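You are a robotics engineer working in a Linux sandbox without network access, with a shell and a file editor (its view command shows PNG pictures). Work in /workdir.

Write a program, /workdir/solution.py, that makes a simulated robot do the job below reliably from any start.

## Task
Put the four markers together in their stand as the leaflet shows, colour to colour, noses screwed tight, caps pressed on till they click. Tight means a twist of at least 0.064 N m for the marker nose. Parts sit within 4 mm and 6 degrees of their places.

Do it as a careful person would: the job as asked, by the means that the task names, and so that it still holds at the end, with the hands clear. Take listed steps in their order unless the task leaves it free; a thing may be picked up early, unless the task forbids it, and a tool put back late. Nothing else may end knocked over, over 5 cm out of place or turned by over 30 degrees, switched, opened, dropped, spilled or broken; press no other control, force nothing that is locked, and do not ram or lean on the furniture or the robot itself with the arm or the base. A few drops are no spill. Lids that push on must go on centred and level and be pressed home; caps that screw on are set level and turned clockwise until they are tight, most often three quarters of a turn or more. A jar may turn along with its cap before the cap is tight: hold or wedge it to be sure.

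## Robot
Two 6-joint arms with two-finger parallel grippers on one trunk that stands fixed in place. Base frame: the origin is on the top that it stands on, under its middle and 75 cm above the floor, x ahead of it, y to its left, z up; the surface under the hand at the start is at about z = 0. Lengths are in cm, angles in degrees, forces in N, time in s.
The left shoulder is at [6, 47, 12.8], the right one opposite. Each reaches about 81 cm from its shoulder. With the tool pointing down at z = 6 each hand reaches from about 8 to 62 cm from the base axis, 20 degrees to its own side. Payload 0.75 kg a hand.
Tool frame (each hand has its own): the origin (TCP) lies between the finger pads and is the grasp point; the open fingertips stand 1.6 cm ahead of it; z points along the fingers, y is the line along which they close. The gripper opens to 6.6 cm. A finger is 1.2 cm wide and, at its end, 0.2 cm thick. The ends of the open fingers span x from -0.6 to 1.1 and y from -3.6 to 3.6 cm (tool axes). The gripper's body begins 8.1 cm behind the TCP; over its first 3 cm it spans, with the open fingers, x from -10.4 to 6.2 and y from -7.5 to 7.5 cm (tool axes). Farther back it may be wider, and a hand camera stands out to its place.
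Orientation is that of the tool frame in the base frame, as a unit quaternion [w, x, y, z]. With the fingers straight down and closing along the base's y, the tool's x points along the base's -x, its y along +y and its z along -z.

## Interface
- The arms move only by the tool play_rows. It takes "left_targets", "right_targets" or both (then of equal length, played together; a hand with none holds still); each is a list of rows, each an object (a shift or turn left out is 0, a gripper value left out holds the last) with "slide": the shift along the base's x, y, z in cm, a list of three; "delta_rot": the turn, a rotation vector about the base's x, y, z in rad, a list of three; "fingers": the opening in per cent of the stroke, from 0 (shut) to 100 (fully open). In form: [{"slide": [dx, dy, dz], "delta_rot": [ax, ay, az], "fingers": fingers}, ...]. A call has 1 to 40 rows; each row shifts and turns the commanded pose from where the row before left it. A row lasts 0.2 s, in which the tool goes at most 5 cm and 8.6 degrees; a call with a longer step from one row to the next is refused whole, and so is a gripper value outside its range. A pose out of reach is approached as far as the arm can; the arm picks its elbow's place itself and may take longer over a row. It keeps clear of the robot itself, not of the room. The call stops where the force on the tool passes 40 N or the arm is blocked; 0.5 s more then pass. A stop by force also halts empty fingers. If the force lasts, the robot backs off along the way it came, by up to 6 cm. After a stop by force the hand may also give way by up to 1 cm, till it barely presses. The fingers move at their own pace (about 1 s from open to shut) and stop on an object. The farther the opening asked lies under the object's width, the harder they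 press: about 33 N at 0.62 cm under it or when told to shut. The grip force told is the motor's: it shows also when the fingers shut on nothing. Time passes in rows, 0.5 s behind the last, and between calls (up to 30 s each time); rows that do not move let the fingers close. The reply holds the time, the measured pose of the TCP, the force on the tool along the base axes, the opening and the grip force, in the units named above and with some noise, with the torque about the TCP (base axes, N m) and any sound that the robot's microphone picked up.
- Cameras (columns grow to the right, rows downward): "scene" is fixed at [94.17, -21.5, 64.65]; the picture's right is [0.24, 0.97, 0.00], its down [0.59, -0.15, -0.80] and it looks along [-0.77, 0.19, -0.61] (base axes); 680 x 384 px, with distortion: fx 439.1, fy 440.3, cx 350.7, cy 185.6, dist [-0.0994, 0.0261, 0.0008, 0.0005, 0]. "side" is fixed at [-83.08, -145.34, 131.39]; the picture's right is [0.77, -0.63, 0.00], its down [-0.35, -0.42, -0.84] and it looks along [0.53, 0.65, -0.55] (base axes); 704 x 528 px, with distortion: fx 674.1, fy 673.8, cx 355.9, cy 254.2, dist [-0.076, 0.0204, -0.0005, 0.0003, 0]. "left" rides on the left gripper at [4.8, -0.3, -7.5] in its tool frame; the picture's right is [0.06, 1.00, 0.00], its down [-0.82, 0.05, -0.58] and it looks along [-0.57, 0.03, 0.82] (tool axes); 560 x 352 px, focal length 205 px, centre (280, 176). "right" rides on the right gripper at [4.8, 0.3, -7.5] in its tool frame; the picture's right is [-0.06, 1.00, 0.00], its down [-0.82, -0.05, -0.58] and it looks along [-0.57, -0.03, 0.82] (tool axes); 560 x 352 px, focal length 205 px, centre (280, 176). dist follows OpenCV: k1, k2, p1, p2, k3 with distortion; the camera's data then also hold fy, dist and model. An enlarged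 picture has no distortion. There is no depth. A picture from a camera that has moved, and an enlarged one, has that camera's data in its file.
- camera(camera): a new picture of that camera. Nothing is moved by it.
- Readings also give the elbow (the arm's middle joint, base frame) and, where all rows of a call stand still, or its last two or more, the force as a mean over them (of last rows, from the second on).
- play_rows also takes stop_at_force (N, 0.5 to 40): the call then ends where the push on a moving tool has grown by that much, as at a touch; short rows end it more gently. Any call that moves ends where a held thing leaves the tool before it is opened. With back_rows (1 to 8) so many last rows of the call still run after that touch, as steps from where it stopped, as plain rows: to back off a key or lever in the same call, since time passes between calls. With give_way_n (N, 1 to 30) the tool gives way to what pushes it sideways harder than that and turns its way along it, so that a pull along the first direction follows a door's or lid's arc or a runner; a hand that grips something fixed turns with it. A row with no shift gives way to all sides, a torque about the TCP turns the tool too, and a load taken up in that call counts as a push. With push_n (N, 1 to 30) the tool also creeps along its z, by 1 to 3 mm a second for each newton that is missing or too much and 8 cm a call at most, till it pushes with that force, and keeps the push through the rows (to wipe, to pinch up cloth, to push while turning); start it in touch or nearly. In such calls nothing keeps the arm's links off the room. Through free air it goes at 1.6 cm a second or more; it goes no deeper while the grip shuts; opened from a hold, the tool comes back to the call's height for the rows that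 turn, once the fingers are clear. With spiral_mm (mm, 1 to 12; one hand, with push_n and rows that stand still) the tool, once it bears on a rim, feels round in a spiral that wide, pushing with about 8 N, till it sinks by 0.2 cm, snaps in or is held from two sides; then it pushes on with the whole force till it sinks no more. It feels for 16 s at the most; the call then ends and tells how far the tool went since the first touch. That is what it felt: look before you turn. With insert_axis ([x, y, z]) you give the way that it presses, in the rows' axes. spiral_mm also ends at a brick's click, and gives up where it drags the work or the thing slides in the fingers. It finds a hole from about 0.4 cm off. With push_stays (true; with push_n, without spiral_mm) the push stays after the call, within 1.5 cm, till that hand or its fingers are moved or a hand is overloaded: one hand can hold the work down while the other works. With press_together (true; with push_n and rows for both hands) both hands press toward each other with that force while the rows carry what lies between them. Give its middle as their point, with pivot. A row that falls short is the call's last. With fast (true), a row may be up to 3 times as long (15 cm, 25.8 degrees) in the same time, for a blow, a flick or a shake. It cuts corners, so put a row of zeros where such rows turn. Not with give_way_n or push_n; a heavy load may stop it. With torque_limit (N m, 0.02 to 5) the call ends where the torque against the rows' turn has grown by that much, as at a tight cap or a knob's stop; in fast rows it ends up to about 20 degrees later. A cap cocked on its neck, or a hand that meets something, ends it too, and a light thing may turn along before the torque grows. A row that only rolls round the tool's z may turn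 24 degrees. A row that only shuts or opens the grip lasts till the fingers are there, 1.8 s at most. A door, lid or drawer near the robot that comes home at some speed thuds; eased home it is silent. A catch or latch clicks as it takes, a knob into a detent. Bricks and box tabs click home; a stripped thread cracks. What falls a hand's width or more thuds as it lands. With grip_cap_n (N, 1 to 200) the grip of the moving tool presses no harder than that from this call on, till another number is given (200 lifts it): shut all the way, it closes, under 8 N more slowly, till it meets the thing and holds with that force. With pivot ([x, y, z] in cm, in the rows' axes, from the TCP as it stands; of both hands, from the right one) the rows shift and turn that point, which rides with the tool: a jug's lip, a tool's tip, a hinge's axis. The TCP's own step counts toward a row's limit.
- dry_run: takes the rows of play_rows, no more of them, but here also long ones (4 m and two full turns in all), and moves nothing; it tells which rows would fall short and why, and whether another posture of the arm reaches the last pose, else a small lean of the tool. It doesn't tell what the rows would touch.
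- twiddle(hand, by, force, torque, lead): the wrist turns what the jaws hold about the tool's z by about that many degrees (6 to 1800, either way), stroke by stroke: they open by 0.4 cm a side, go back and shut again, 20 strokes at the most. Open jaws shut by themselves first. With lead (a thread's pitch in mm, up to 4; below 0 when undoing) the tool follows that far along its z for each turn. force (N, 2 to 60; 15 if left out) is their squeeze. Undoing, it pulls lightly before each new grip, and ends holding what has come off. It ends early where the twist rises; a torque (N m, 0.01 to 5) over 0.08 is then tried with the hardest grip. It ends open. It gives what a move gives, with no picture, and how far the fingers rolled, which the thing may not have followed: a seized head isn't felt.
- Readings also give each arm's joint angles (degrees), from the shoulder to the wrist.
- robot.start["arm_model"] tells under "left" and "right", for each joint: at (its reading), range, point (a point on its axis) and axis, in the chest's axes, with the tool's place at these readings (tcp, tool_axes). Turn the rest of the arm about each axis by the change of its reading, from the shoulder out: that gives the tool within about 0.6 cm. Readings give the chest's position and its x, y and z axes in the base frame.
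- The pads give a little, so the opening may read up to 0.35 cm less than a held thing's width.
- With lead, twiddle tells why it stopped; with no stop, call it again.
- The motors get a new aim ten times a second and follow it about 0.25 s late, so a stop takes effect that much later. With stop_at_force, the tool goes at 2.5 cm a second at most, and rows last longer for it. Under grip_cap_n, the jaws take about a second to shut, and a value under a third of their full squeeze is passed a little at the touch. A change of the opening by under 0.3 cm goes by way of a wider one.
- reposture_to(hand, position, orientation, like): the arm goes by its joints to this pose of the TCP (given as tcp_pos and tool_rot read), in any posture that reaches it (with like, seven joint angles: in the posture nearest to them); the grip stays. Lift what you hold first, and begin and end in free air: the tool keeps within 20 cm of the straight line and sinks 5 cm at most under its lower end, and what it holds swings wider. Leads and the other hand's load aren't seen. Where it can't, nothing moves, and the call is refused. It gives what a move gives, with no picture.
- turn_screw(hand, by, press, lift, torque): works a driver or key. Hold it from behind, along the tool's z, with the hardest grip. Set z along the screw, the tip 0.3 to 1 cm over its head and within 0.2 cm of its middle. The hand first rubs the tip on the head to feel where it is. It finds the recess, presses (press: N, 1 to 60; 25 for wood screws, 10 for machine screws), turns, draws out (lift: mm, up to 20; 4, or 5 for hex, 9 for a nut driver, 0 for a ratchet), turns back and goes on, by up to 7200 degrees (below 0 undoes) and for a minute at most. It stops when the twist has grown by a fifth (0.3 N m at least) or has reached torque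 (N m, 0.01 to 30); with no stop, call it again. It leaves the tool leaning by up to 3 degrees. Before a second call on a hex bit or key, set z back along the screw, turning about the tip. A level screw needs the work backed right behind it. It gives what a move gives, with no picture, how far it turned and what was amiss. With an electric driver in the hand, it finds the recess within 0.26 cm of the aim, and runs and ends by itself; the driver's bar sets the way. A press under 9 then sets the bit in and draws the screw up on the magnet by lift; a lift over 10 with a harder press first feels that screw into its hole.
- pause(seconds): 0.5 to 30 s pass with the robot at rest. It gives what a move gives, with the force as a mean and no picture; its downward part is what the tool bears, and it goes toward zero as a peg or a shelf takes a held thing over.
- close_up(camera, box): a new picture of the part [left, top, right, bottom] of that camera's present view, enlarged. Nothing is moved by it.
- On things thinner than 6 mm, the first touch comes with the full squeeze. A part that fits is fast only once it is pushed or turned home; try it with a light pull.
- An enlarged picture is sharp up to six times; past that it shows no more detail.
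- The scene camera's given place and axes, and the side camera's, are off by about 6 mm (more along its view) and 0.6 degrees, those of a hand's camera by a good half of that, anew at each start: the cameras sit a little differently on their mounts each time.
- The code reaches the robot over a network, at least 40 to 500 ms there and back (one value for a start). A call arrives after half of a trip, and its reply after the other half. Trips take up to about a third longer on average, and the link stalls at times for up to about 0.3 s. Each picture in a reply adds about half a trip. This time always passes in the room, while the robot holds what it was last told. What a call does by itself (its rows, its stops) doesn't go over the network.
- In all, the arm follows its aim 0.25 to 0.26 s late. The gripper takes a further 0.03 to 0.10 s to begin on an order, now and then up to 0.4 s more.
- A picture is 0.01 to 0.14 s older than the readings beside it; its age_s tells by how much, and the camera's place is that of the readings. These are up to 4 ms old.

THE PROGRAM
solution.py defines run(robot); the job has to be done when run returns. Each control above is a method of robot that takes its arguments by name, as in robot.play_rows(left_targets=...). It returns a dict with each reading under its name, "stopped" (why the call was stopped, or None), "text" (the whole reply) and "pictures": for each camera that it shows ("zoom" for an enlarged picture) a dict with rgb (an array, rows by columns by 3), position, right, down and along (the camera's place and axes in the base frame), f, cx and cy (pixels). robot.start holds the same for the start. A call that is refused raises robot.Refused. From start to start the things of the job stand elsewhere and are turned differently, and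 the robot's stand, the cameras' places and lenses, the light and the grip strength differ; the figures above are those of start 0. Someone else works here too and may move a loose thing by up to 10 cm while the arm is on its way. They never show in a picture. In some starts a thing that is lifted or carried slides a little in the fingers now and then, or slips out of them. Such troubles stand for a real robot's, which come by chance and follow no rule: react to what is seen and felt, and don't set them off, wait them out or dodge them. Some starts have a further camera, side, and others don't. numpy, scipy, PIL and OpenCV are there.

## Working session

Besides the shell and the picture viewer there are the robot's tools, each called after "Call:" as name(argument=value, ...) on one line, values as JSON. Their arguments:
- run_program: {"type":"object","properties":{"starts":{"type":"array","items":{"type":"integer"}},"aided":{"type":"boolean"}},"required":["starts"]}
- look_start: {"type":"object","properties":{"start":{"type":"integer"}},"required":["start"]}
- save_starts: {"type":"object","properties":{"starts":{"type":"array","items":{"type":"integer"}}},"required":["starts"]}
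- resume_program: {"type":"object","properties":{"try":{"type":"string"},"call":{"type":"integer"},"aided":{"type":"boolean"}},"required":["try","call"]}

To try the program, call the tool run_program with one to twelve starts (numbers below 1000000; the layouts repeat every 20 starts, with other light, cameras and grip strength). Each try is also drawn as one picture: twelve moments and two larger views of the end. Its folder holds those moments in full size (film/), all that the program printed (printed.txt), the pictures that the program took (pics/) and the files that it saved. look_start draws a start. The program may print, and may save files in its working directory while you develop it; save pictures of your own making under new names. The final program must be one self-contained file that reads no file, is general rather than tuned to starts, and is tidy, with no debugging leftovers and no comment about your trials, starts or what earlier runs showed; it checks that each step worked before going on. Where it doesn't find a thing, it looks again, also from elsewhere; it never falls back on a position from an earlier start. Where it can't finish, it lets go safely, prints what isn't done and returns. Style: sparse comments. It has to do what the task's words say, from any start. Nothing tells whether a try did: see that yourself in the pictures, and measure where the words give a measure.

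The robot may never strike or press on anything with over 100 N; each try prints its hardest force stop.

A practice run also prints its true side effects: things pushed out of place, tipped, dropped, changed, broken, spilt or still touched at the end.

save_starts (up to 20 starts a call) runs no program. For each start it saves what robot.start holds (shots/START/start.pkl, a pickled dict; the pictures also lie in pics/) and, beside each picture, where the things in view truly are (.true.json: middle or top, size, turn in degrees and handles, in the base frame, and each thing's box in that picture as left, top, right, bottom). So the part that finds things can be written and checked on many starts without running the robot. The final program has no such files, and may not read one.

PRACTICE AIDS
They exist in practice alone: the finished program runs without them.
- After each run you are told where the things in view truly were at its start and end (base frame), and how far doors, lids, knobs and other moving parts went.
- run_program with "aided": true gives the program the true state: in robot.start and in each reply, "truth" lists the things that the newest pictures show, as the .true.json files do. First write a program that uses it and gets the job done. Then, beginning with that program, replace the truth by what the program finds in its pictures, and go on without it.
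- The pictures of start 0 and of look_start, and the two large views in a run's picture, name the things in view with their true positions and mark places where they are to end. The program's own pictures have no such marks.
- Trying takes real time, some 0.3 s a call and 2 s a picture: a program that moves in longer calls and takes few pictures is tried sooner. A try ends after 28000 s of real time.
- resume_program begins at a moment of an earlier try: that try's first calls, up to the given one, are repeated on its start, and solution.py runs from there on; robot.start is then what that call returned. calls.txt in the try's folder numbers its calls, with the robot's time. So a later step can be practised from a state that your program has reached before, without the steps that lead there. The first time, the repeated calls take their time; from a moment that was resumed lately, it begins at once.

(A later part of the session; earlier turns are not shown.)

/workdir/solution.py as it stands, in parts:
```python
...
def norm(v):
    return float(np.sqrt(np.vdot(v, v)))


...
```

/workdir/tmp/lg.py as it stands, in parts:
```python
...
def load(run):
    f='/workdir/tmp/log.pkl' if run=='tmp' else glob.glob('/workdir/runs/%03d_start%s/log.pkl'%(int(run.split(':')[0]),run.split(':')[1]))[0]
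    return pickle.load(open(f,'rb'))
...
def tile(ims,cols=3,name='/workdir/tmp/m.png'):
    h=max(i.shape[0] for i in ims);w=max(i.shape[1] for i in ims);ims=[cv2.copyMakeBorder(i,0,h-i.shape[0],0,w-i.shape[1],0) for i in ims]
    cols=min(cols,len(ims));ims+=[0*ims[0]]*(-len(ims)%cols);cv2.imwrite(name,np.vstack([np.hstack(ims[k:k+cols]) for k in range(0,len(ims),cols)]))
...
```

Call:
run_program(starts=[800,802,804,805,806,810,812,814,8334,52353,90417,731261])

```text
start 800: the program ran to its end; ended at 1424 s after 849 calls; force stops 0; side effects: none; picture: runs/035_start800/film.png
truly, at the start (base frame, cm): marker stand middle [27.9, 2.9, 1.9], turned -94.0 degrees; marker barrel middle [36.9, 29.0, 5.6], turned -90.0 degrees; ink cartridge middle [31.1, 22.0, 6.1], turned -90.0 degrees; marker barrel middle [25.3, 29.0, 5.6], turned -90.0 degrees; ink cartridge middle [42.7, 22.0, 6.1], turned -90.0 degrees; marker barrel middle [42.7, 29.0, 5.6], turned -90.0 degrees; ink cartridge middle [25.3, 22.0, 6.1], turned -90.0 degrees; marker barrel middle [31.1, 29.0, 5.6], turned -90.0 degrees; ink cartridge middle [36.9, 22.0, 6.1], turned -90.0 degrees; marker nose middle [20.1, -22.7, 3.0], turned -129.0 degrees; nib cap middle [18.1, -8.6, 2.0], turned -71.0 degrees; marker nose middle [19.5, 8.6, 3.0], turned 70.0 degrees; nib cap middle [41.3, -35.6, 2.0], turned -1.0 degrees; marker nose middle [46.6, -9.1, 3.0], turned -130.0 degrees; nib cap middle [14.2, -26.1, 2.0], turned -147.0 degrees; marker nose middle [29.4, -20.0, 3.8], turned -81.0 degrees
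truly, at the end (base frame, cm): marker stand middle [27.9, 2.9, 1.9], turned -94.0 degrees; marker barrel middle [29.1, 12.7, 5.5], turned 118.0 degrees; ink cartridge middle [29.1, 12.7, 6.4], turned -52.0 degrees; marker barrel middle [28.7, 6.1, 5.5], turned 88.0 degrees; ink cartridge middle [28.8, 6.2, 6.4], turned -8.0 degrees; marker barrel middle [28.3, -0.5, 5.5], turned 69.0 degrees; ink cartridge middle [28.2, -0.5, 6.4], turned 85.0 degrees; marker barrel middle [27.8, -7.1, 5.5], turned 67.0 degrees; ink cartridge middle [27.8, -7.1, 6.4], turned -63.0 degrees; marker nose middle [29.1, 12.7, 12.4], turned -59.0 degrees; nib cap middle [29.1, 12.7, 14.2], turned -89.0 degrees; marker nose middle [28.7, 6.1, 12.4], turned 106.0 degrees; nib cap middle [28.7, 6.1, 14.2], turned -64.0 degrees; marker nose middle [28.3, -0.5, 12.4], turned 76.0 degrees; nib cap middle [28.3, -0.5, 14.2], turned 109.0 degrees; marker nose middle [27.8, -7.1, 12.4], turned 32.0 degrees
all four markers are assembled

start 802: the program ran to its end; ended at 1392 s after 832 calls; force stops 0; side effects: none; picture: runs/035_start802/film.png
truly, at the start (base frame, cm): marker stand middle [27.5, 0.6, 1.9], turned 97.0 degrees; marker barrel middle [31.9, 29.0, 5.6], turned -90.0 degrees; ink cartridge middle [26.1, 22.0, 6.1], turned -90.0 degrees; marker barrel middle [20.3, 29.0, 5.6], turned -90.0 degrees; ink cartridge middle [37.7, 22.0, 6.1], turned -90.0 degrees; marker barrel middle [37.7, 29.0, 5.6], turned -90.0 degrees; ink cartridge middle [20.3, 22.0, 6.1], turned -90.0 degrees; marker barrel middle [26.1, 29.0, 5.6], turned -90.0 degrees; ink cartridge middle [31.9, 22.0, 6.1], turned -90.0 degrees; marker nose middle [22.1, -16.7, 3.8],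 turned -103.0 degrees; nib cap middle [16.7, 3.1, 2.0], turned -133.0 degrees; marker nose middle [20.3, -32.1, 3.0], turned 25.0 degrees; nib cap middle [45.7, -36.3, 2.0], turned 20.0 degrees; marker nose middle [47.4, -30.7, 3.0], turned 123.0 degrees; nib cap middle [40.4, -16.3, 2.8], turned 43.0 degrees; marker nose middle [13.0, -19.2, 3.0], turned 75.0 degrees
truly, at the end (base frame, cm): marker stand middle [27.5, 0.6, 1.9], turned 97.0 degrees; marker barrel middle [28.0, -9.4, 5.5], turned -152.0 degrees; ink cartridge middle [27.9, -9.3, 6.4], turned -140.0 degrees; marker barrel middle [27.3, -2.8, 5.5], turned 78.0 degrees; ink cartridge middle [27.2, -2.8, 6.4], turned 78.0 degrees; marker barrel middle [26.6, 3.8, 5.5], turned 94.0 degrees; ink cartridge middle [26.6, 3.9, 6.4], turned 94.0 degrees; marker barrel middle [25.7, 10.3, 5.5], turned 142.0 degrees; ink cartridge middle [25.7, 10.3, 6.4], turned 104.0 degrees; marker nose middle [28.0, -9.4, 12.4], turned -148.0 degrees; nib cap middle [28.0, -9.4, 14.2], turned -105.0 degrees; marker nose middle [27.3, -2.8, 12.4], turned -27.0 degrees; nib cap middle [27.3, -2.8, 14.2], turned -101.0 degrees; marker nose middle [26.6, 3.8, 12.4], turned 140.0 degrees; nib cap middle [26.6, 3.8, 14.2], turned 73.0 degrees; marker nose middle [25.7, 10.3, 12.4], turned 9.0 degrees
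all four markers are assembled

start 804: the program ran to its end; ended at 1479 s after 873 calls; force stops 0; side effects: none; picture: runs/035_start804/film.png
truly, at the start (base frame, cm): marker stand middle [35.4, 0.3, 1.9], turned 0.0 degrees; marker barrel middle [41.0, 34.1, 5.6], turned -89.0 degrees; ink cartridge middle [35.3, 27.0, 6.1], turned -89.0 degrees; marker barrel middle [29.4, 34.0, 5.6], turned -89.0 degrees; ink cartridge middle [46.9, 27.1, 6.1], turned -89.0 degrees; marker barrel middle [46.8, 34.1, 5.6], turned -89.0 degrees; ink cartridge middle [29.5, 27.0, 6.1], turned -89.0 degrees; marker barrel middle [35.2, 34.0, 5.6], turned -89.0 degrees; ink cartridge middle [41.1, 27.1, 6.1], turned -89.0 degrees; marker nose middle [38.5, -33.7, 3.0], turned 175.0 degrees; nib cap middle [38.7, -8.2, 2.0], turned -170.0 degrees; marker nose middle [46.1, 13.2, 3.0], turned 52.0 degrees; nib cap middle [31.8, -21.8, 2.8], turned -104.0 degrees; marker nose middle [18.0, -19.0, 1.1], turned 46.0 degrees; nib cap middle [46.5, -32.7, 2.0], turned -171.0 degrees; marker nose middle [29.5, -8.2, 3.0], turned 165.0 degrees
truly, at the end (base frame, cm): marker stand middle [35.4, 0.2, 1.9], turned 0.0 degrees; marker barrel middle [25.5, 1.0, 5.5], turned 28.0 degrees; ink cartridge middle [25.5, 1.0, 6.4], turned 50.0 degrees; marker barrel middle [32.0, 0.9, 5.5], turned 66.0 degrees; ink cartridge middle [32.1, 0.9, 6.4], turned 75.0 degrees; marker barrel middle [38.6, 0.9, 5.5], turned 19.0 degrees; ink cartridge middle [38.7, 0.8, 6.4], turned 72.0 degrees; marker barrel middle [45.3, 0.8, 5.5], turned 8.0 degrees; ink cartridge middle [45.3, 0.8, 6.4], turned -83.0 degrees; marker nose middle [25.5, 1.0, 12.4], turned 72.0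 degrees; nib cap middle [25.5, 1.0, 14.2], turned 87.0 degrees; marker nose middle [32.0, 0.9, 12.4], turned -135.0 degrees; nib cap middle [32.0, 0.9, 14.2], turned 29.0 degrees; marker nose middle [38.6, 0.9, 12.4], turned -118.0 degrees; nib cap middle [38.6, 0.9, 14.2], turned -8.0 degrees; marker nose middle [45.3, 0.8, 12.4], turned -84.0 degrees
all four markers are assembled

start 805: the program ran to its end; ended at 1523 s after 779 calls; force stops 0; side effects: none; picture: runs/035_start805/film.png
truly, at the start (base frame, cm): marker stand middle [27.3, -4.3, 1.9], turned -180.0 degrees; marker barrel middle [36.9, 29.0, 5.6], turned -90.0 degrees; ink cartridge middle [31.1, 22.0, 6.1], turned -90.0 degrees; marker barrel middle [25.3, 29.0, 5.6], turned -90.0 degrees; ink cartridge middle [42.7, 22.0, 6.1], turned -90.0 degrees; marker barrel middle [42.7, 29.0, 5.6], turned -90.0 degrees; ink cartridge middle [25.3, 22.0, 6.1], turned -90.0 degrees; marker barrel middle [31.1, 29.0, 5.6], turned -90.0 degrees; ink cartridge middle [36.9, 22.0, 6.1], turned -90.0 degrees; marker nose middle [28.0, -27.5, 3.8], turned 179.0 degrees; nib cap middle [39.0, -23.8, 2.8], turned 110.0 degrees; marker nose middle [25.5, -34.2, 3.0], turned 3.0 degrees; nib cap middle [53.4, -30.6, 2.0], turned 179.0 degrees; marker nose middle [35.7, -30.9, 3.0], turned 28.0 degrees; nib cap middle [37.6, 13.0, 2.0], turned 148.0 degrees; marker nose middle [45.2, 0.1, 3.0], turned -46.0 degrees
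truly, at the end (base frame, cm): marker stand middle [27.3, -4.3, 1.9], turned -180.0 degrees; marker barrel middle [37.1, -4.9, 5.5], turned 48.0 degrees; ink cartridge middle [37.1, -4.9, 6.4], turned -58.0 degrees; marker barrel middle [30.6, -4.9, 5.5], turned 32.0 degrees; ink cartridge middle [30.6, -4.9, 6.4], turned -104.0 degrees; marker barrel middle [24.0, -4.9, 5.5], turned -3.0 degrees; ink cartridge middle [24.1, -4.9, 6.4], turned 36.0 degrees; marker barrel middle [17.4, -4.9, 5.5], turned -1.0 degrees; ink cartridge middle [17.4, -4.9, 6.4], turned 18.0 degrees; marker nose middle [37.2, -4.9, 12.4], turned -117.0 degrees; nib cap middle [37.2, -4.9, 14.2], turned 128.0 degrees; marker nose middle [30.6, -4.9, 12.4], turned 113.0 degrees; nib cap middle [30.6, -4.9, 14.2], turned 102.0 degrees; marker nose middle [24.0, -4.9, 12.4], turned 136.0 degrees; nib cap middle [24.0, -4.9, 14.2], turned 115.0 degrees; marker nose middle [17.4, -4.9, 12.4], turned 105.0 degrees
all four markers are assembled

start 806: the program ran to its end; ended at 1294 s after 773 calls; force stops 0; side effects: none; picture: runs/035_start806/film.png
truly, at the start (base frame, cm): marker stand middle [23.3, -3.9, 1.9], turned -96.0 degrees; marker barrel middle [31.9, 24.0, 5.6], turned -90.0 degrees; ink cartridge middle [26.1, 17.0, 6.1], turned -90.0 degrees; marker barrel middle [20.3, 24.0, 5.6], turned -90.0 degrees; ink cartridge middle [37.7, 17.0, 6.1], turned -90.0 degrees; marker barrel middle [37.7, 24.0, 5.6], turned -90.0 degrees; ink cartridge middle [20.3, 17.0, 6.1], turned -90.0 degrees; marker barrel middle [26.1, 24.0, 5.6], turned -90.0 degrees; ink cartridge middle [31.9, 17.0, 6.1], turned -90.0 degrees; marker nose middle [41.8, -13.8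, 3.0], turned 173.0 degrees; nib cap middle [48.3, -36.6, 2.0], turned 0.0 degrees; marker nose middle [13.2, -7.9, 3.0], turned 14.0 degrees; nib cap middle [43.2, -6.5, 2.0], turned -45.0 degrees; marker nose middle [29.8, -40.5, 1.1], turned -8.0 degrees; nib cap middle [45.1, -27.9, 2.0], turned -146.0 degrees; marker nose middle [33.1, -11.9, 3.0], turned -113.0 degrees
truly, at the end (base frame, cm): marker stand middle [23.3, -3.9, 1.9], turned -96.0 degrees; marker barrel middle [25.0, 5.9, 5.5], turned 159.0 degrees; ink cartridge middle [25.0, 5.9, 6.4], turned 160.0 degrees; marker barrel middle [24.2, -0.6, 5.5], turned -61.0 degrees; ink cartridge middle [24.2, -0.6, 6.4], turned 59.0 degrees; marker barrel middle [23.4, -7.3, 5.5], turned 46.0 degrees; ink cartridge middle [23.4, -7.3, 6.4], turned -162.0 degrees; marker barrel middle [22.7, -13.9, 5.5], turned -152.0 degrees; ink cartridge middle [22.7, -13.8, 6.4], turned -22.0 degrees; marker nose middle [25.0, 5.9, 12.4], turned 48.0 degrees; nib cap middle [25.0, 5.9, 14.2], turned 62.0 degrees; marker nose middle [24.2, -0.6, 12.4], turned -61.0 degrees; nib cap middle [24.2, -0.6, 14.2], turned -15.0 degrees; marker nose middle [23.4, -7.3, 12.4], turned 43.0 degrees; nib cap middle [23.4, -7.3, 14.2], turned -40.0 degrees; marker nose middle [22.7, -13.9, 12.4], turned 70.0 degrees
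all four markers are assembled

start 810: the program ran to its end; ended at 1438 s after 838 calls; force stops 0; side effects: none; picture: runs/035_start810/film.png
truly, at the start (base frame, cm): marker stand middle [33.7, -10.5, 1.9], turned 1.0 degrees; marker barrel middle [41.9, 24.0, 5.6], turned -90.0 degrees; ink cartridge middle [36.1, 17.0, 6.1], turned -90.0 degrees; marker barrel middle [30.3, 24.0, 5.6], turned -90.0 degrees; ink cartridge middle [47.7, 17.0, 6.1], turned -90.0 degrees; marker barrel middle [47.7, 24.0, 5.6], turned -90.0 degrees; ink cartridge middle [30.3, 17.0, 6.1], turned -90.0 degrees; marker barrel middle [36.1, 24.0, 5.6], turned -90.0 degrees; ink cartridge middle [41.9, 17.0, 6.1], turned -90.0 degrees; marker nose middle [49.3, 8.4, 3.0], turned 29.0 degrees; nib cap middle [56.9, -28.2, 2.0], turned -177.0 degrees; marker nose middle [45.1, -18.2, 3.0], turned -4.0 degrees; nib cap middle [25.4, -18.3, 2.0], turned 41.0 degrees; marker nose middle [43.2, 8.7, 3.0], turned 142.0 degrees; nib cap middle [42.8, -39.9, 2.0], turned -55.0 degrees; marker nose middle [48.9, 0.3, 3.0], turned 95.0 degrees
truly, at the end (base frame, cm): marker stand middle [33.7, -10.5, 1.9], turned 1.0 degrees; marker barrel middle [23.8, -10.1, 5.5], turned 142.0 degrees; ink cartridge middle [23.8, -10.1, 6.4], turned -94.0 degrees; marker barrel middle [30.4, -9.9, 5.5], turned 172.0 degrees; ink cartridge middle [30.4, -10.0, 6.4], turned -35.0 degrees; marker barrel middle [36.9, -9.8, 5.5], turned 123.0 degrees; ink cartridge middle [36.9, -9.7, 6.4], turned -87.0 degrees; marker barrel middle [43.6, -9.7, 5.5], turned 84.0 degrees; ink cartridge middle [43.6, -9.7, 6.4], turned -36.0 degrees; marker nose middle [23.8, -10.1,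 12.4], turned 161.0 degrees; nib cap middle [23.8, -10.1, 14.2], turned -131.0 degrees; marker nose middle [30.4, -9.9, 12.4], turned 67.0 degrees; nib cap middle [30.4, -9.9, 14.2], turned 31.0 degrees; marker nose middle [36.9, -9.8, 12.4], turned -94.0 degrees; nib cap middle [36.9, -9.8, 14.2], turned -144.0 degrees; marker nose middle [43.6, -9.7, 12.4], turned -119.0 degrees
all four markers are assembled

start 812: the program ran to its end; ended at 1231 s after 741 calls; force stops 0; side effects: none; picture: runs/035_start812/film.png
truly, at the start (base frame, cm): marker stand middle [32.7, 7.6, 1.9], turned 101.0 degrees; marker barrel middle [41.3, 34.1, 5.6], turned -90.0 degrees; ink cartridge middle [35.5, 27.0, 6.1], turned -90.0 degrees; marker barrel middle [29.7, 34.0, 5.6], turned -90.0 degrees; ink cartridge middle [47.1, 27.1, 6.1], turned -90.0 degrees; marker barrel middle [47.1, 34.1, 5.6], turned -90.0 degrees; ink cartridge middle [29.7, 27.0, 6.1], turned -90.0 degrees; marker barrel middle [35.5, 34.0, 5.6], turned -90.0 degrees; ink cartridge middle [41.3, 27.1, 6.1], turned -90.0 degrees; marker nose middle [49.4, 0.7, 3.0], turned 114.0 degrees; nib cap middle [52.2, -30.4, 2.0], turned -172.0 degrees; marker nose middle [18.5, 1.0, 3.0], turned 77.0 degrees; nib cap middle [48.9, -25.6, 2.0], turned 98.0 degrees; marker nose middle [43.0, -0.4, 3.0], turned 114.0 degrees; nib cap middle [22.9, -20.9, 2.0], turned -81.0 degrees; marker nose middle [34.1, -33.5, 3.0], turned -78.0 degrees
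truly, at the end (base frame, cm): marker stand middle [32.7, 7.6, 1.9], turned 101.0 degrees; marker barrel middle [34.1, -2.2, 5.5], turned 54.0 degrees; ink cartridge middle [34.1, -2.2, 6.4], turned -30.0 degrees; marker barrel middle [32.7, 4.2, 5.5], turned 175.0 degrees; ink cartridge middle [32.7, 4.3, 6.4], turned 84.0 degrees; marker barrel middle [31.5, 10.8, 5.5], turned -171.0 degrees; ink cartridge middle [31.5, 10.7, 6.4], turned 35.0 degrees; marker barrel middle [30.1, 17.1, 5.5], turned -38.0 degrees; ink cartridge middle [30.1, 17.1, 6.4], turned -129.0 degrees; marker nose middle [34.1, -2.2, 12.4], turned -59.0 degrees; nib cap middle [34.1, -2.2, 14.2], turned -156.0 degrees; marker nose middle [32.7, 4.2, 12.4], turned -168.0 degrees; nib cap middle [32.7, 4.2, 14.2], turned -117.0 degrees; marker nose middle [31.5, 10.8, 12.4], turned 47.0 degrees; nib cap middle [31.5, 10.8, 14.2], turned 40.0 degrees; marker nose middle [30.1, 17.1, 12.4], turned 16.0 degrees
all four markers are assembled

start 814: the program ran to its end; ended at 1451 s after 817 calls; force stops 0; side effects: none; picture: runs/035_start814/film.png
truly, at the start (base frame, cm): marker stand middle [20.7, 13.7, 1.9], turned -165.0 degrees; marker barrel middle [36.9, 34.0, 5.6], turned -90.0 degrees; ink cartridge middle [31.1, 27.0, 6.1], turned -90.0 degrees; marker barrel middle [25.3, 34.0, 5.6], turned -90.0 degrees; ink cartridge middle [42.7, 27.0, 6.1], turned -90.0 degrees; marker barrel middle [42.7, 34.0, 5.6], turned -90.0 degrees; ink cartridge middle [25.3, 27.0, 6.1], turned -90.0 degrees; marker barrel middle [31.1, 34.0, 5.6], turned -90.0 degrees; ink cartridge middle [36.9, 27.0, 6.1], turned -90.0 degrees; marker nose middle [16.1, -13.5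, 1.1], turned -127.0 degrees; nib cap middle [29.8, -2.0, 2.0], turned -167.0 degrees; marker nose middle [45.0, 12.6, 3.0], turned 9.0 degrees; nib cap middle [45.2, 4.4, 2.0], turned 156.0 degrees; marker nose middle [49.6, -32.0, 3.0], turned 50.0 degrees; nib cap middle [20.2, -24.8, 1.1], turned -32.0 degrees; marker nose middle [23.9, 0.5, 3.0], turned -77.0 degrees
truly, at the end (base frame, cm): marker stand middle [20.7, 13.7, 1.9], turned -165.0 degrees; marker barrel middle [30.3, 15.7, 5.5], turned 147.0 degrees; ink cartridge middle [30.3, 15.8, 6.4], turned 83.0 degrees; marker barrel middle [24.0, 13.9, 5.5], turned 28.0 degrees; ink cartridge middle [23.9, 13.9, 6.4], turned 42.0 degrees; marker barrel middle [17.6, 12.2, 5.5], turned 69.0 degrees; ink cartridge middle [17.6, 12.1, 6.4], turned 42.0 degrees; marker barrel middle [11.4, 10.5, 5.5], turned 22.0 degrees; ink cartridge middle [11.4, 10.5, 6.4], turned 37.0 degrees; marker nose middle [30.3, 15.7, 12.4], turned 68.0 degrees; nib cap middle [30.3, 15.7, 14.2], turned 29.0 degrees; marker nose middle [24.0, 13.9, 12.4], turned 24.0 degrees; nib cap middle [24.0, 13.9, 14.2], turned 141.0 degrees; marker nose middle [17.6, 12.2, 12.4], turned 176.0 degrees; nib cap middle [17.6, 12.2, 14.2], turned 122.0 degrees; marker nose middle [11.4, 10.5, 12.4], turned -39.0 degrees
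all four markers are assembled

start 8334: the program ran to its end; ended at 1334 s after 794 calls; force stops 0; side effects: none; picture: runs/035_start8334/film.png
truly, at the start (base frame, cm): marker stand middle [20.7, 13.7, 1.9], turned -165.0 degrees; marker barrel middle [36.9, 34.0, 5.6], turned -90.0 degrees; ink cartridge middle [31.1, 27.0, 6.1], turned -90.0 degrees; marker barrel middle [25.3, 34.0, 5.6], turned -90.0 degrees; ink cartridge middle [42.7, 27.0, 6.1], turned -90.0 degrees; marker barrel middle [42.7, 34.0, 5.6], turned -90.0 degrees; ink cartridge middle [25.3, 27.0, 6.1], turned -90.0 degrees; marker barrel middle [31.1, 34.0, 5.6], turned -90.0 degrees; ink cartridge middle [36.9, 27.0, 6.1], turned -90.0 degrees; marker nose middle [16.1, -13.5, 1.1], turned -127.0 degrees; nib cap middle [29.8, -2.0, 2.0], turned -167.0 degrees; marker nose middle [45.0, 12.6, 3.0], turned 9.0 degrees; nib cap middle [45.2, 4.4, 2.0], turned 156.0 degrees; marker nose middle [49.6, -32.0, 3.0], turned 50.0 degrees; nib cap middle [20.2, -24.8, 1.1], turned -32.0 degrees; marker nose middle [23.9, 0.5, 3.0], turned -77.0 degrees
truly, at the end (base frame, cm): marker stand middle [20.7, 13.7, 1.9], turned -165.0 degrees; marker barrel middle [30.3, 15.7, 5.5], turned 143.0 degrees; ink cartridge middle [30.4, 15.7, 6.4], turned 131.0 degrees; marker barrel middle [23.9, 13.9, 5.5], turned -148.0 degrees; ink cartridge middle [24.0, 13.9, 6.4], turned 122.0 degrees; marker barrel middle [17.6, 12.2, 5.5], turned 104.0 degrees; ink cartridge middle [17.7, 12.2, 6.4], turned 105.0 degrees; marker barrel middle [11.4, 10.4, 5.5], turned 135.0 degrees; ink cartridge middle [11.4, 10.4, 6.4], turned 76.0 degrees; marker nose middle [30.3, 15.7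, 12.4], turned 98.0 degrees; nib cap middle [30.3, 15.7, 14.2], turned -106.0 degrees; marker nose middle [23.9, 13.9, 12.4], turned -79.0 degrees; nib cap middle [23.9, 13.9, 14.2], turned 141.0 degrees; marker nose middle [17.6, 12.2, 12.4], turned -161.0 degrees; nib cap middle [17.6, 12.2, 14.2], turned 121.0 degrees; marker nose middle [11.4, 10.4, 12.4], turned -47.0 degrees
all four markers are assembled

start 52353: the program ran to its end; ended at 1290 s after 777 calls; force stops 0; side effects: none; picture: runs/035_start52353/film.png
truly, at the start (base frame, cm): marker stand middle [15.6, 12.4, 1.9], turned 10.0 degrees; marker barrel middle [31.9, 34.0, 5.6], turned -90.0 degrees; ink cartridge middle [26.1, 27.0, 6.1], turned -90.0 degrees; marker barrel middle [20.3, 34.0, 5.6], turned -90.0 degrees; ink cartridge middle [37.7, 27.0, 6.1], turned -90.0 degrees; marker barrel middle [37.7, 34.0, 5.6], turned -90.0 degrees; ink cartridge middle [20.3, 27.0, 6.1], turned -90.0 degrees; marker barrel middle [26.1, 34.0, 5.6], turned -90.0 degrees; ink cartridge middle [31.9, 27.0, 6.1], turned -90.0 degrees; marker nose middle [15.7, -28.8, 3.0], turned -53.0 degrees; nib cap middle [31.2, -31.1, 2.0], turned -126.0 degrees; marker nose middle [35.1, -18.6, 3.8], turned 150.0 degrees; nib cap middle [35.1, -4.4, 2.0], turned 23.0 degrees; marker nose middle [44.3, -18.7, 3.0], turned -17.0 degrees; nib cap middle [12.6, -0.5, 2.0], turned -174.0 degrees; marker nose middle [28.7, -2.9, 3.0], turned 142.0 degrees
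truly, at the end (base frame, cm): marker stand middle [15.6, 12.4, 1.9], turned 10.0 degrees; marker barrel middle [5.7, 11.2, 5.5], turned 82.0 degrees; ink cartridge middle [5.8, 11.2, 6.4], turned 59.0 degrees; marker barrel middle [12.1, 12.3, 5.5], turned 26.0 degrees; ink cartridge middle [12.1, 12.3, 6.4], turned -79.0 degrees; marker barrel middle [18.7, 13.6, 5.5], turned 62.0 degrees; ink cartridge middle [18.6, 13.6, 6.4], turned 27.0 degrees; marker barrel middle [25.2, 14.8, 5.5], turned 28.0 degrees; ink cartridge middle [25.2, 14.8, 6.4], turned 44.0 degrees; marker nose middle [5.7, 11.2, 12.4], turned 74.0 degrees; nib cap middle [5.7, 11.2, 14.2], turned -138.0 degrees; marker nose middle [12.1, 12.3, 12.4], turned -105.0 degrees; nib cap middle [12.1, 12.3, 14.2], turned 7.0 degrees; marker nose middle [18.7, 13.6, 12.4], turned 71.0 degrees; nib cap middle [18.7, 13.6, 14.2], turned 110.0 degrees; marker nose middle [25.2, 14.8, 12.4], turned -25.0 degrees
all four markers are assembled

start 90417: the program ran to its end; ended at 1557 s after 780 calls; force stops 0; side effects: none; picture: runs/035_start90417/film.png
truly, at the start (base frame, cm): marker stand middle [28.6, -4.5, 1.9], turned 160.0 degrees; marker barrel middle [41.9, 24.0, 5.6], turned -90.0 degrees; ink cartridge middle [36.1, 17.0, 6.1], turned -90.0 degrees; marker barrel middle [30.3, 24.0, 5.6], turned -90.0 degrees; ink cartridge middle [47.7, 17.0, 6.1], turned -90.0 degrees; marker barrel middle [47.7, 24.0, 5.6], turned -90.0 degrees; ink cartridge middle [30.3, 17.0, 6.1], turned -90.0 degrees; marker barrel middle [36.1, 24.0, 5.6], turned -90.0 degrees; ink cartridge middle [41.9, 17.0, 6.1], turned -90.0 degrees; marker nose middle [39.0, 7.1, 3.0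], turned -10.0 degrees; nib cap middle [56.8, -32.2, 2.0], turned 124.0 degrees; marker nose middle [22.6, -28.5, 3.0], turned -8.0 degrees; nib cap middle [26.5, -23.3, 2.8], turned 67.0 degrees; marker nose middle [39.5, -19.4, 3.8], turned 21.0 degrees; nib cap middle [52.6, -24.4, 1.2], turned 102.0 degrees; marker nose middle [46.8, -10.0, 3.0], turned 165.0 degrees
truly, at the end (base frame, cm): marker stand middle [28.6, -4.5, 1.9], turned 160.0 degrees; marker barrel middle [37.6, -8.5, 5.5], turned 148.0 degrees; ink cartridge middle [37.6, -8.5, 6.4], turned -94.0 degrees; marker barrel middle [31.4, -6.2, 5.5], turned -7.0 degrees; marker barrel middle [25.2, -3.9, 5.5], turned -5.0 degrees; ink cartridge middle [25.2, -3.9, 6.4], turned 15.0 degrees; marker barrel middle [19.1, -1.7, 5.5], turned 65.0 degrees; ink cartridge middle [19.1, -1.6, 6.4], turned 38.0 degrees; marker nose middle [37.6, -8.5, 12.4], turned 109.0 degrees; nib cap middle [37.6, -8.5, 14.2], turned -103.0 degrees; marker nose middle [31.4, -6.2, 12.4], turned -141.0 degrees; nib cap middle [31.4, -6.2, 14.2], turned -130.0 degrees; marker nose middle [25.2, -3.9, 12.4], turned -96.0 degrees; nib cap middle [25.2, -4.0, 14.2], turned -101.0 degrees; marker nose middle [19.1, -1.7, 12.4], turned -160.0 degrees; nib cap middle [19.1, -1.7, 14.2], turned -155.0 degrees
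all four markers are assembled

start 731261: the program ran to its end; ended at 1363 s after 775 calls; force stops 0; side effects: none; picture: runs/035_start731261/film.png
truly, at the start (base frame, cm): marker stand middle [23.8, 2.1, 1.9], turned -27.0 degrees; marker barrel middle [36.9, 24.0, 5.6], turned -90.0 degrees; ink cartridge middle [31.1, 17.0, 6.1], turned -90.0 degrees; marker barrel middle [25.3, 24.0, 5.6], turned -90.0 degrees; ink cartridge middle [42.7, 17.0, 6.1], turned -90.0 degrees; marker barrel middle [42.7, 24.0, 5.6], turned -90.0 degrees; ink cartridge middle [25.3, 17.0, 6.1], turned -90.0 degrees; marker barrel middle [31.1, 24.0, 5.6], turned -90.0 degrees; ink cartridge middle [36.9, 17.0, 6.1], turned -90.0 degrees; marker nose middle [45.2, -42.6, 1.1], turned 42.0 degrees; nib cap middle [38.0, -32.8, 2.8], turned 147.0 degrees; marker nose middle [23.3, -36.1, 3.0], turned 81.0 degrees; nib cap middle [36.7, -13.2, 2.0], turned 171.0 degrees; marker nose middle [53.4, -27.8, 3.0], turned -34.0 degrees; nib cap middle [45.2, 2.4, 2.0], turned -44.0 degrees; marker nose middle [32.4, -13.7, 3.0], turned -88.0 degrees
truly, at the end (base frame, cm): marker stand middle [23.8, 2.1, 1.9], turned -27.0 degrees; marker barrel middle [15.2, 7.1, 5.5], turned 25.0 degrees; ink cartridge middle [15.2, 7.0, 6.4], turned 67.0 degrees; marker barrel middle [21.1, 4.2, 5.5], turned 96.0 degrees; ink cartridge middle [21.1, 4.1, 6.4], turned 69.0 degrees; marker barrel middle [27.1, 1.0, 5.5], turned 62.0 degrees; ink cartridge middle [27.1, 1.1, 6.4], turned 42.0 degrees; marker barrel middle [32.9, -1.8, 5.5], turned 7.0 degrees; ink cartridge middle [32.9, -1.8, 6.4], turned 54.0 degrees; marker nose middle [15.2, 7.1, 12.4], turned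 -98.0 degrees; nib cap middle [15.2, 7.1, 14.2], turned 73.0 degrees; marker nose middle [21.1, 4.2, 12.4], turned -106.0 degrees; nib cap middle [21.1, 4.2, 14.2], turned -161.0 degrees; marker nose middle [27.1, 1.0, 12.4], turned 126.0 degrees; nib cap middle [27.1, 1.0, 14.2], turned -60.0 degrees; marker nose middle [32.9, -1.8, 12.4], turned 83.0 degrees
all four markers are assembled
```

```bash
cd /workdir/tmp; cat > q8.py <<'E'
from lg import *
ims=[]
for d in sorted(glob.glob('/workdir/runs/03[45]_*')):
    f=max(glob.glob(d+'/pics/*_zoom.png'),key=lambda f:int(os.path.basename(f).split('_')[0]))
    im=cv2.resize(cv2.imread(f),(364,229),interpolation=cv2.INTER_AREA)[::-1,::-1];im=np.uint8(np.clip(im*(130/im.mean()),0,255)).copy()
    cv2.putText(im,d.split('start')[1],(4,16),0,.55,(0,128,255),2);ims.append(im)
tile(ims,4,'/workdir/tmp/ends.png')
d='/workdir/runs/035_start90417'
F=sorted(glob.glob(d+'/pics/*_zoom.png'),key=lambda f:int(os.path.basename(f).split('_')[0]))
ims=[]
for f in F[31:39]+F[57:69]:
    im=cv2.resize(cv2.imread(f),(280,176),interpolation=cv2.INTER_AREA)[::-1,::-1];im=np.uint8(np.clip(im*(120/im.mean()),0,255)).copy()
    cv2.putText(im,os.path.basename(f)[:-9],(4,16),0,.55,(0,128,255),2);ims.append(im)
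tile(ims,5)
E
timeout 100 python3 q8.py; cat ../runs/03[45]_*/printed.txt | sort | uniq -c; cat ../runs/03[45]_*/calls.txt | awk '{$1=$2=$3="";print}' | sort | uniq -c | sort -rn | head -8; md5sum ../solution.py ../runs/03[45]_*/solution.py | cut -c1-32 | uniq -c
```

```text
     24 all four markers are assembled
      1 green cap: the green cap is not where it was
  16207    play_rows
   2664    close_up
    489    camera
     25 fe7e5a9ef9377aeb5f8aef4fd1f41356
```

View /workdir/tmp/ends.png

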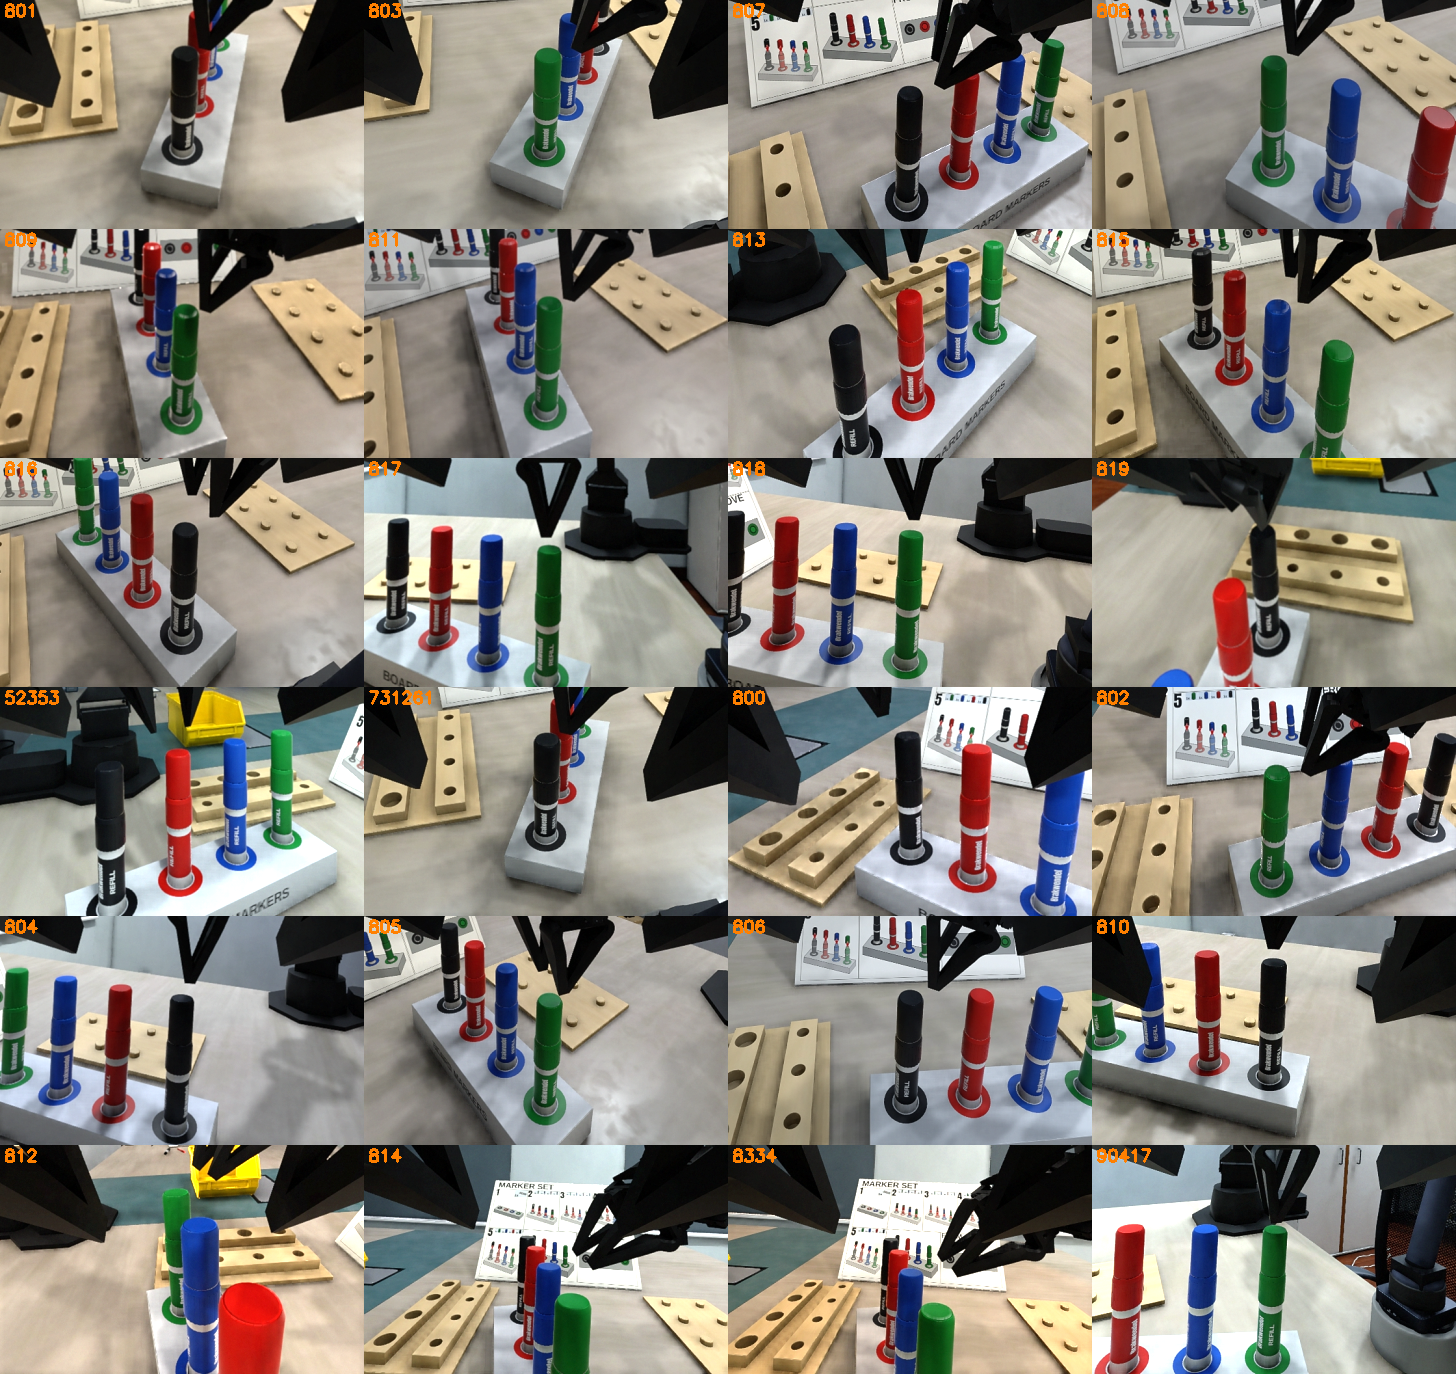

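View /workdir/tmp/m.png

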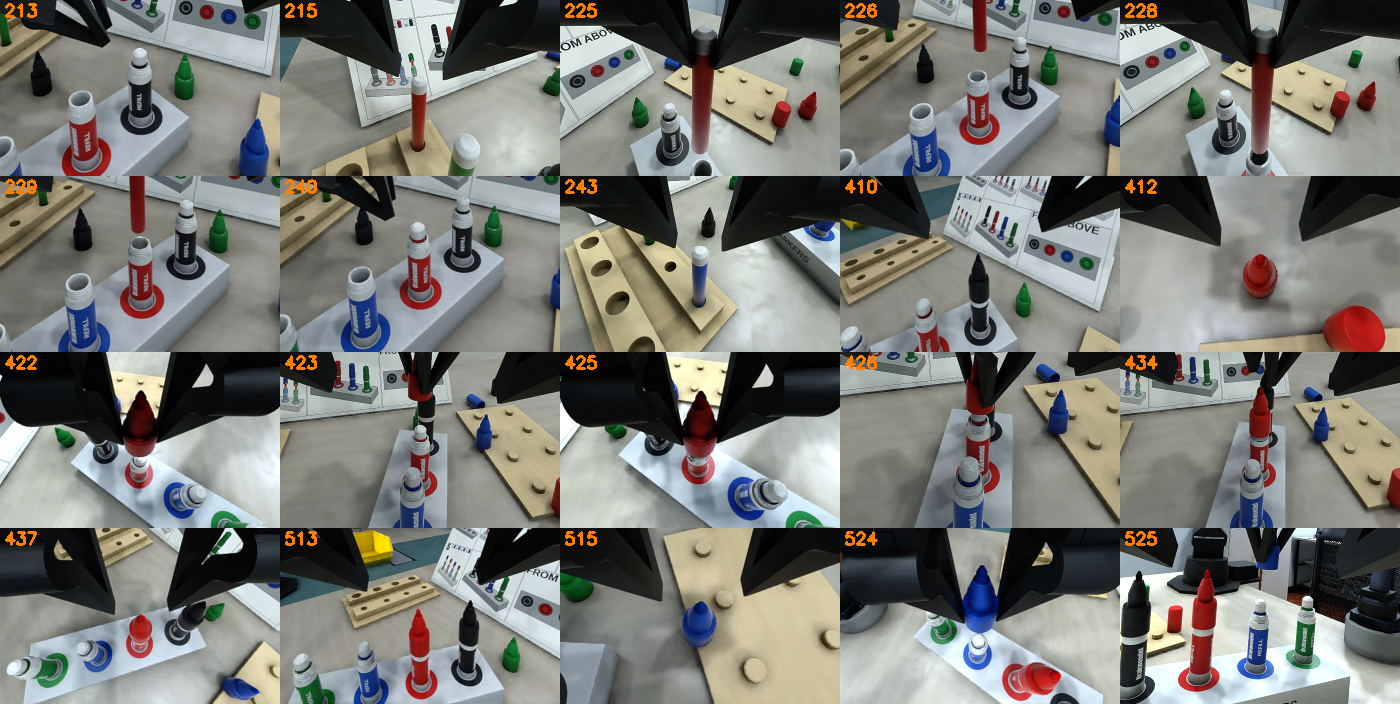

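```bash
cd /workdir/tmp; cat > q9.py <<'E'
from lg import *
G={'034_start801':(32.9,-1.8),'034_start819':(24.2,-8.5),'034_start816':(32.6,10),'035_start731261':(32.9,-1.8),'035_start800':(27.8,-7.1),'035_start806':(22.7,-13.9),'035_start810':(43.6,-9.7)}
ims=[]
for d,xy in G.items():
    F=sorted(glob.glob('/workdir/runs/'+d+'/pics/*_zoom.png'),key=lambda f:-int(os.path.basename(f).split('_')[0]));got=[]
    for k,f in enumerate(F[:24]):
        c=json.load(open(f[:-3]+'json'));Y=(np.array([*xy,9])-c['position'])@np.array([c['right'],c['down'],c['along']]).T
        u=Y[:2]/Y[2]*c['f']+[c['cx'],c['cy']];got.append((norm(u-[280,176])+3*k,f))
    f=min(got)[1];im=cv2.resize(cv2.imread(f),(364,229),interpolation=cv2.INTER_AREA)[::-1,::-1];im=np.uint8(np.clip(im*(125/im.mean()),0,255)).copy()
    cv2.putText(im,d[9:]+' '+os.path.basename(f)[:-9],(4,16),0,.55,(0,128,255),2);ims.append(im)
tile(ims,4)
E
timeout 100 python3 q9.py; cd ..; cmp solution.py final_033.py && echo same; python3 - <<'E'
import cv2,glob,numpy as np
F=sorted(glob.glob('/workdir/runs/034_start819/film/*.png'));print([f.split('/')[-1] for f in F])
cv2.imwrite('/workdir/tmp/f819.png',np.hstack([cv2.imread(F[i])[100:340,200:520] for i in (0,8,9,11)]))
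E
```

```text
same
['00_0s.png', '01_49s.png', '02_96s.png', '03_160s.png', '04_232s.png', '05_360s.png', '06_499s.png', '07_728s.png', '08_852s.png', '09_1050s.png', '10_1234s.png', '11_1456s.png']
```

View /workdir/tmp/m.png

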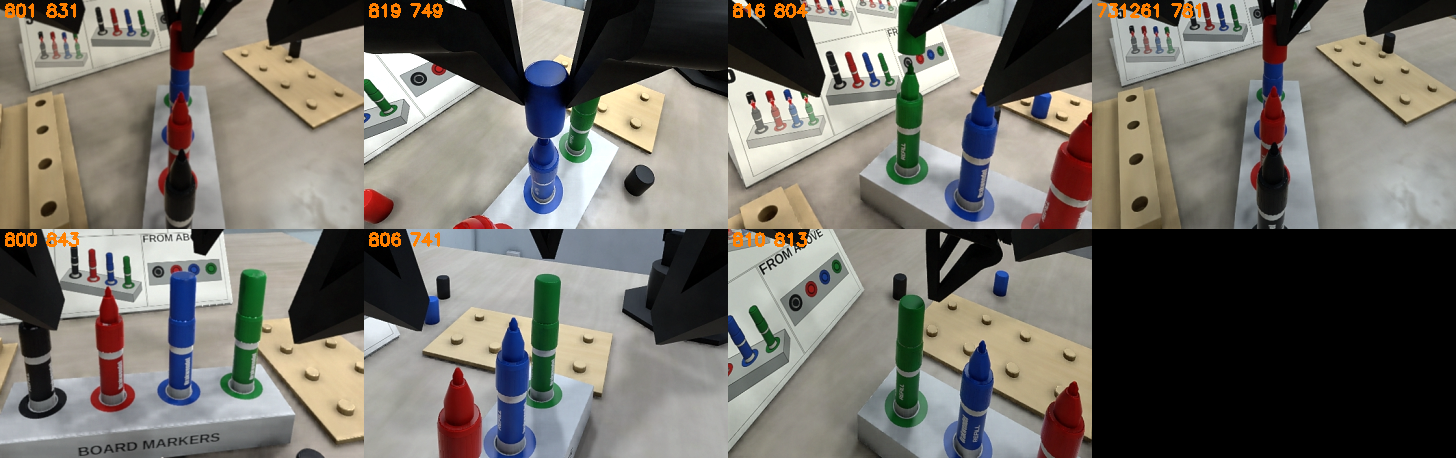

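View /workdir/runs/034_start819/film.png

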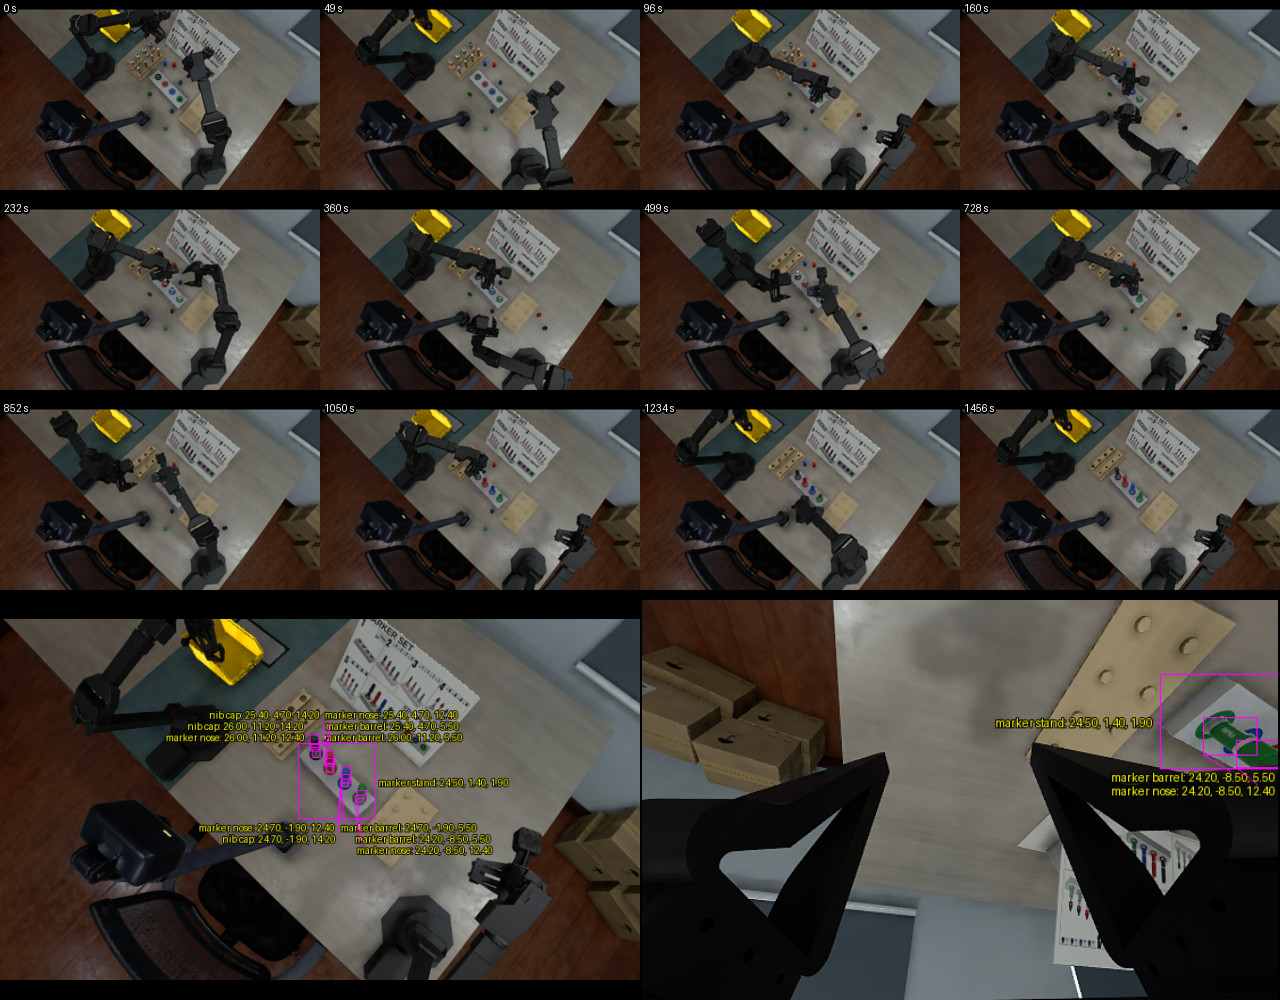

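```bash
cd /workdir/tmp; cat > q10.py <<'E'
from lg import *
ims=[]
for d in ['034_start801','034_start816','034_start819','035_start731261']:
    f=sorted(glob.glob('/workdir/runs/'+d+'/pics/*_zoom.png'),key=lambda f:-int(os.path.basename(f).split('_')[0]))[18]
    im=cv2.imread(f)[::-1,::-1];im=np.uint8(np.clip(im*(125/im.mean()),0,255)).copy()
    cv2.putText(im,d[9:]+' '+os.path.basename(f)[:-9],(4,16),0,.55,(0,128,255),2);ims.append(im)
tile(ims,2)
E
timeout 100 python3 q10.py; grep -n "#" ../solution.py | grep -v "# ----" | cut -c1-170 | sed 's/  */ /g'
```

```text
200:# For each kind: the profile as (height, radius) from the foot up, the circles that show as edges, the white stretches,
201:# how plain its colour is, the height of its foot over the stand's top when fitted, the heights to grip it at, and its tilt and
202:# the height of its foot's middle when it lies.
372:# The robot's post with its head, and the arms' feet; and the end of the table and the space behind it, which are left alone.
444:# The hand as balls (x, y, z, radius) in the tool frame; a finger's y counts from its pad.
461: self.cal = np.zeros(18) # joint offsets, camera mount, sag
463: self.cmd = self.q.copy() # joint command, as far as it is known
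464: self.way = np.zeros(6) # the side on which each joint's friction was last taken up
466: self.load = None # the held part, in the tool frame
467: self.snags = [] # joint readings at which a step went wrong
468: self.barred = [] # and those that the arm would not go to
1019:CORNER = np.array([-12, -54]) # of the area that is searched
1297: self.parts = {} # by kind and colour: every part that is not in a hand
1300: self.keep_out = [] # space to stay clear of, beyond the known things
1354: # Two trees of free paths grow from the ends until they meet.
1422:LEANS = {0: 0, 15: 0.2, 28: 0.8, 40: 1.6, 52: 2.6, 66: 4.2, -48: 5, 90: 4.2, 110: 4.8, 128: 5.5} # degrees: cost
1423:HOVER = 1.5 # over the mouth, for the last look before going in
1464: self.fitted = set() # the parts that are in the stand
1636:# Tool poses from which the right hand overlooks the table (x, y, z, heading, lean); the left one mirrors them.
1645: self.tables = {} # the table's colour in each camera
1789:TURNS, LEAD = 3, 0.2 # the nose's thread
1790:TIGHT = 0.14 # N m as felt: the 0.064 asked for, and a margin for the noise in it
1791:TRIES = 6 # for each part
1803: self.known_ends = [] # parts that were set down, and so lie a known way round
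2177: softness = (1 + 15 * outward ** 2) ** -0.5 # the arm gives four times as much sideways as outward
```

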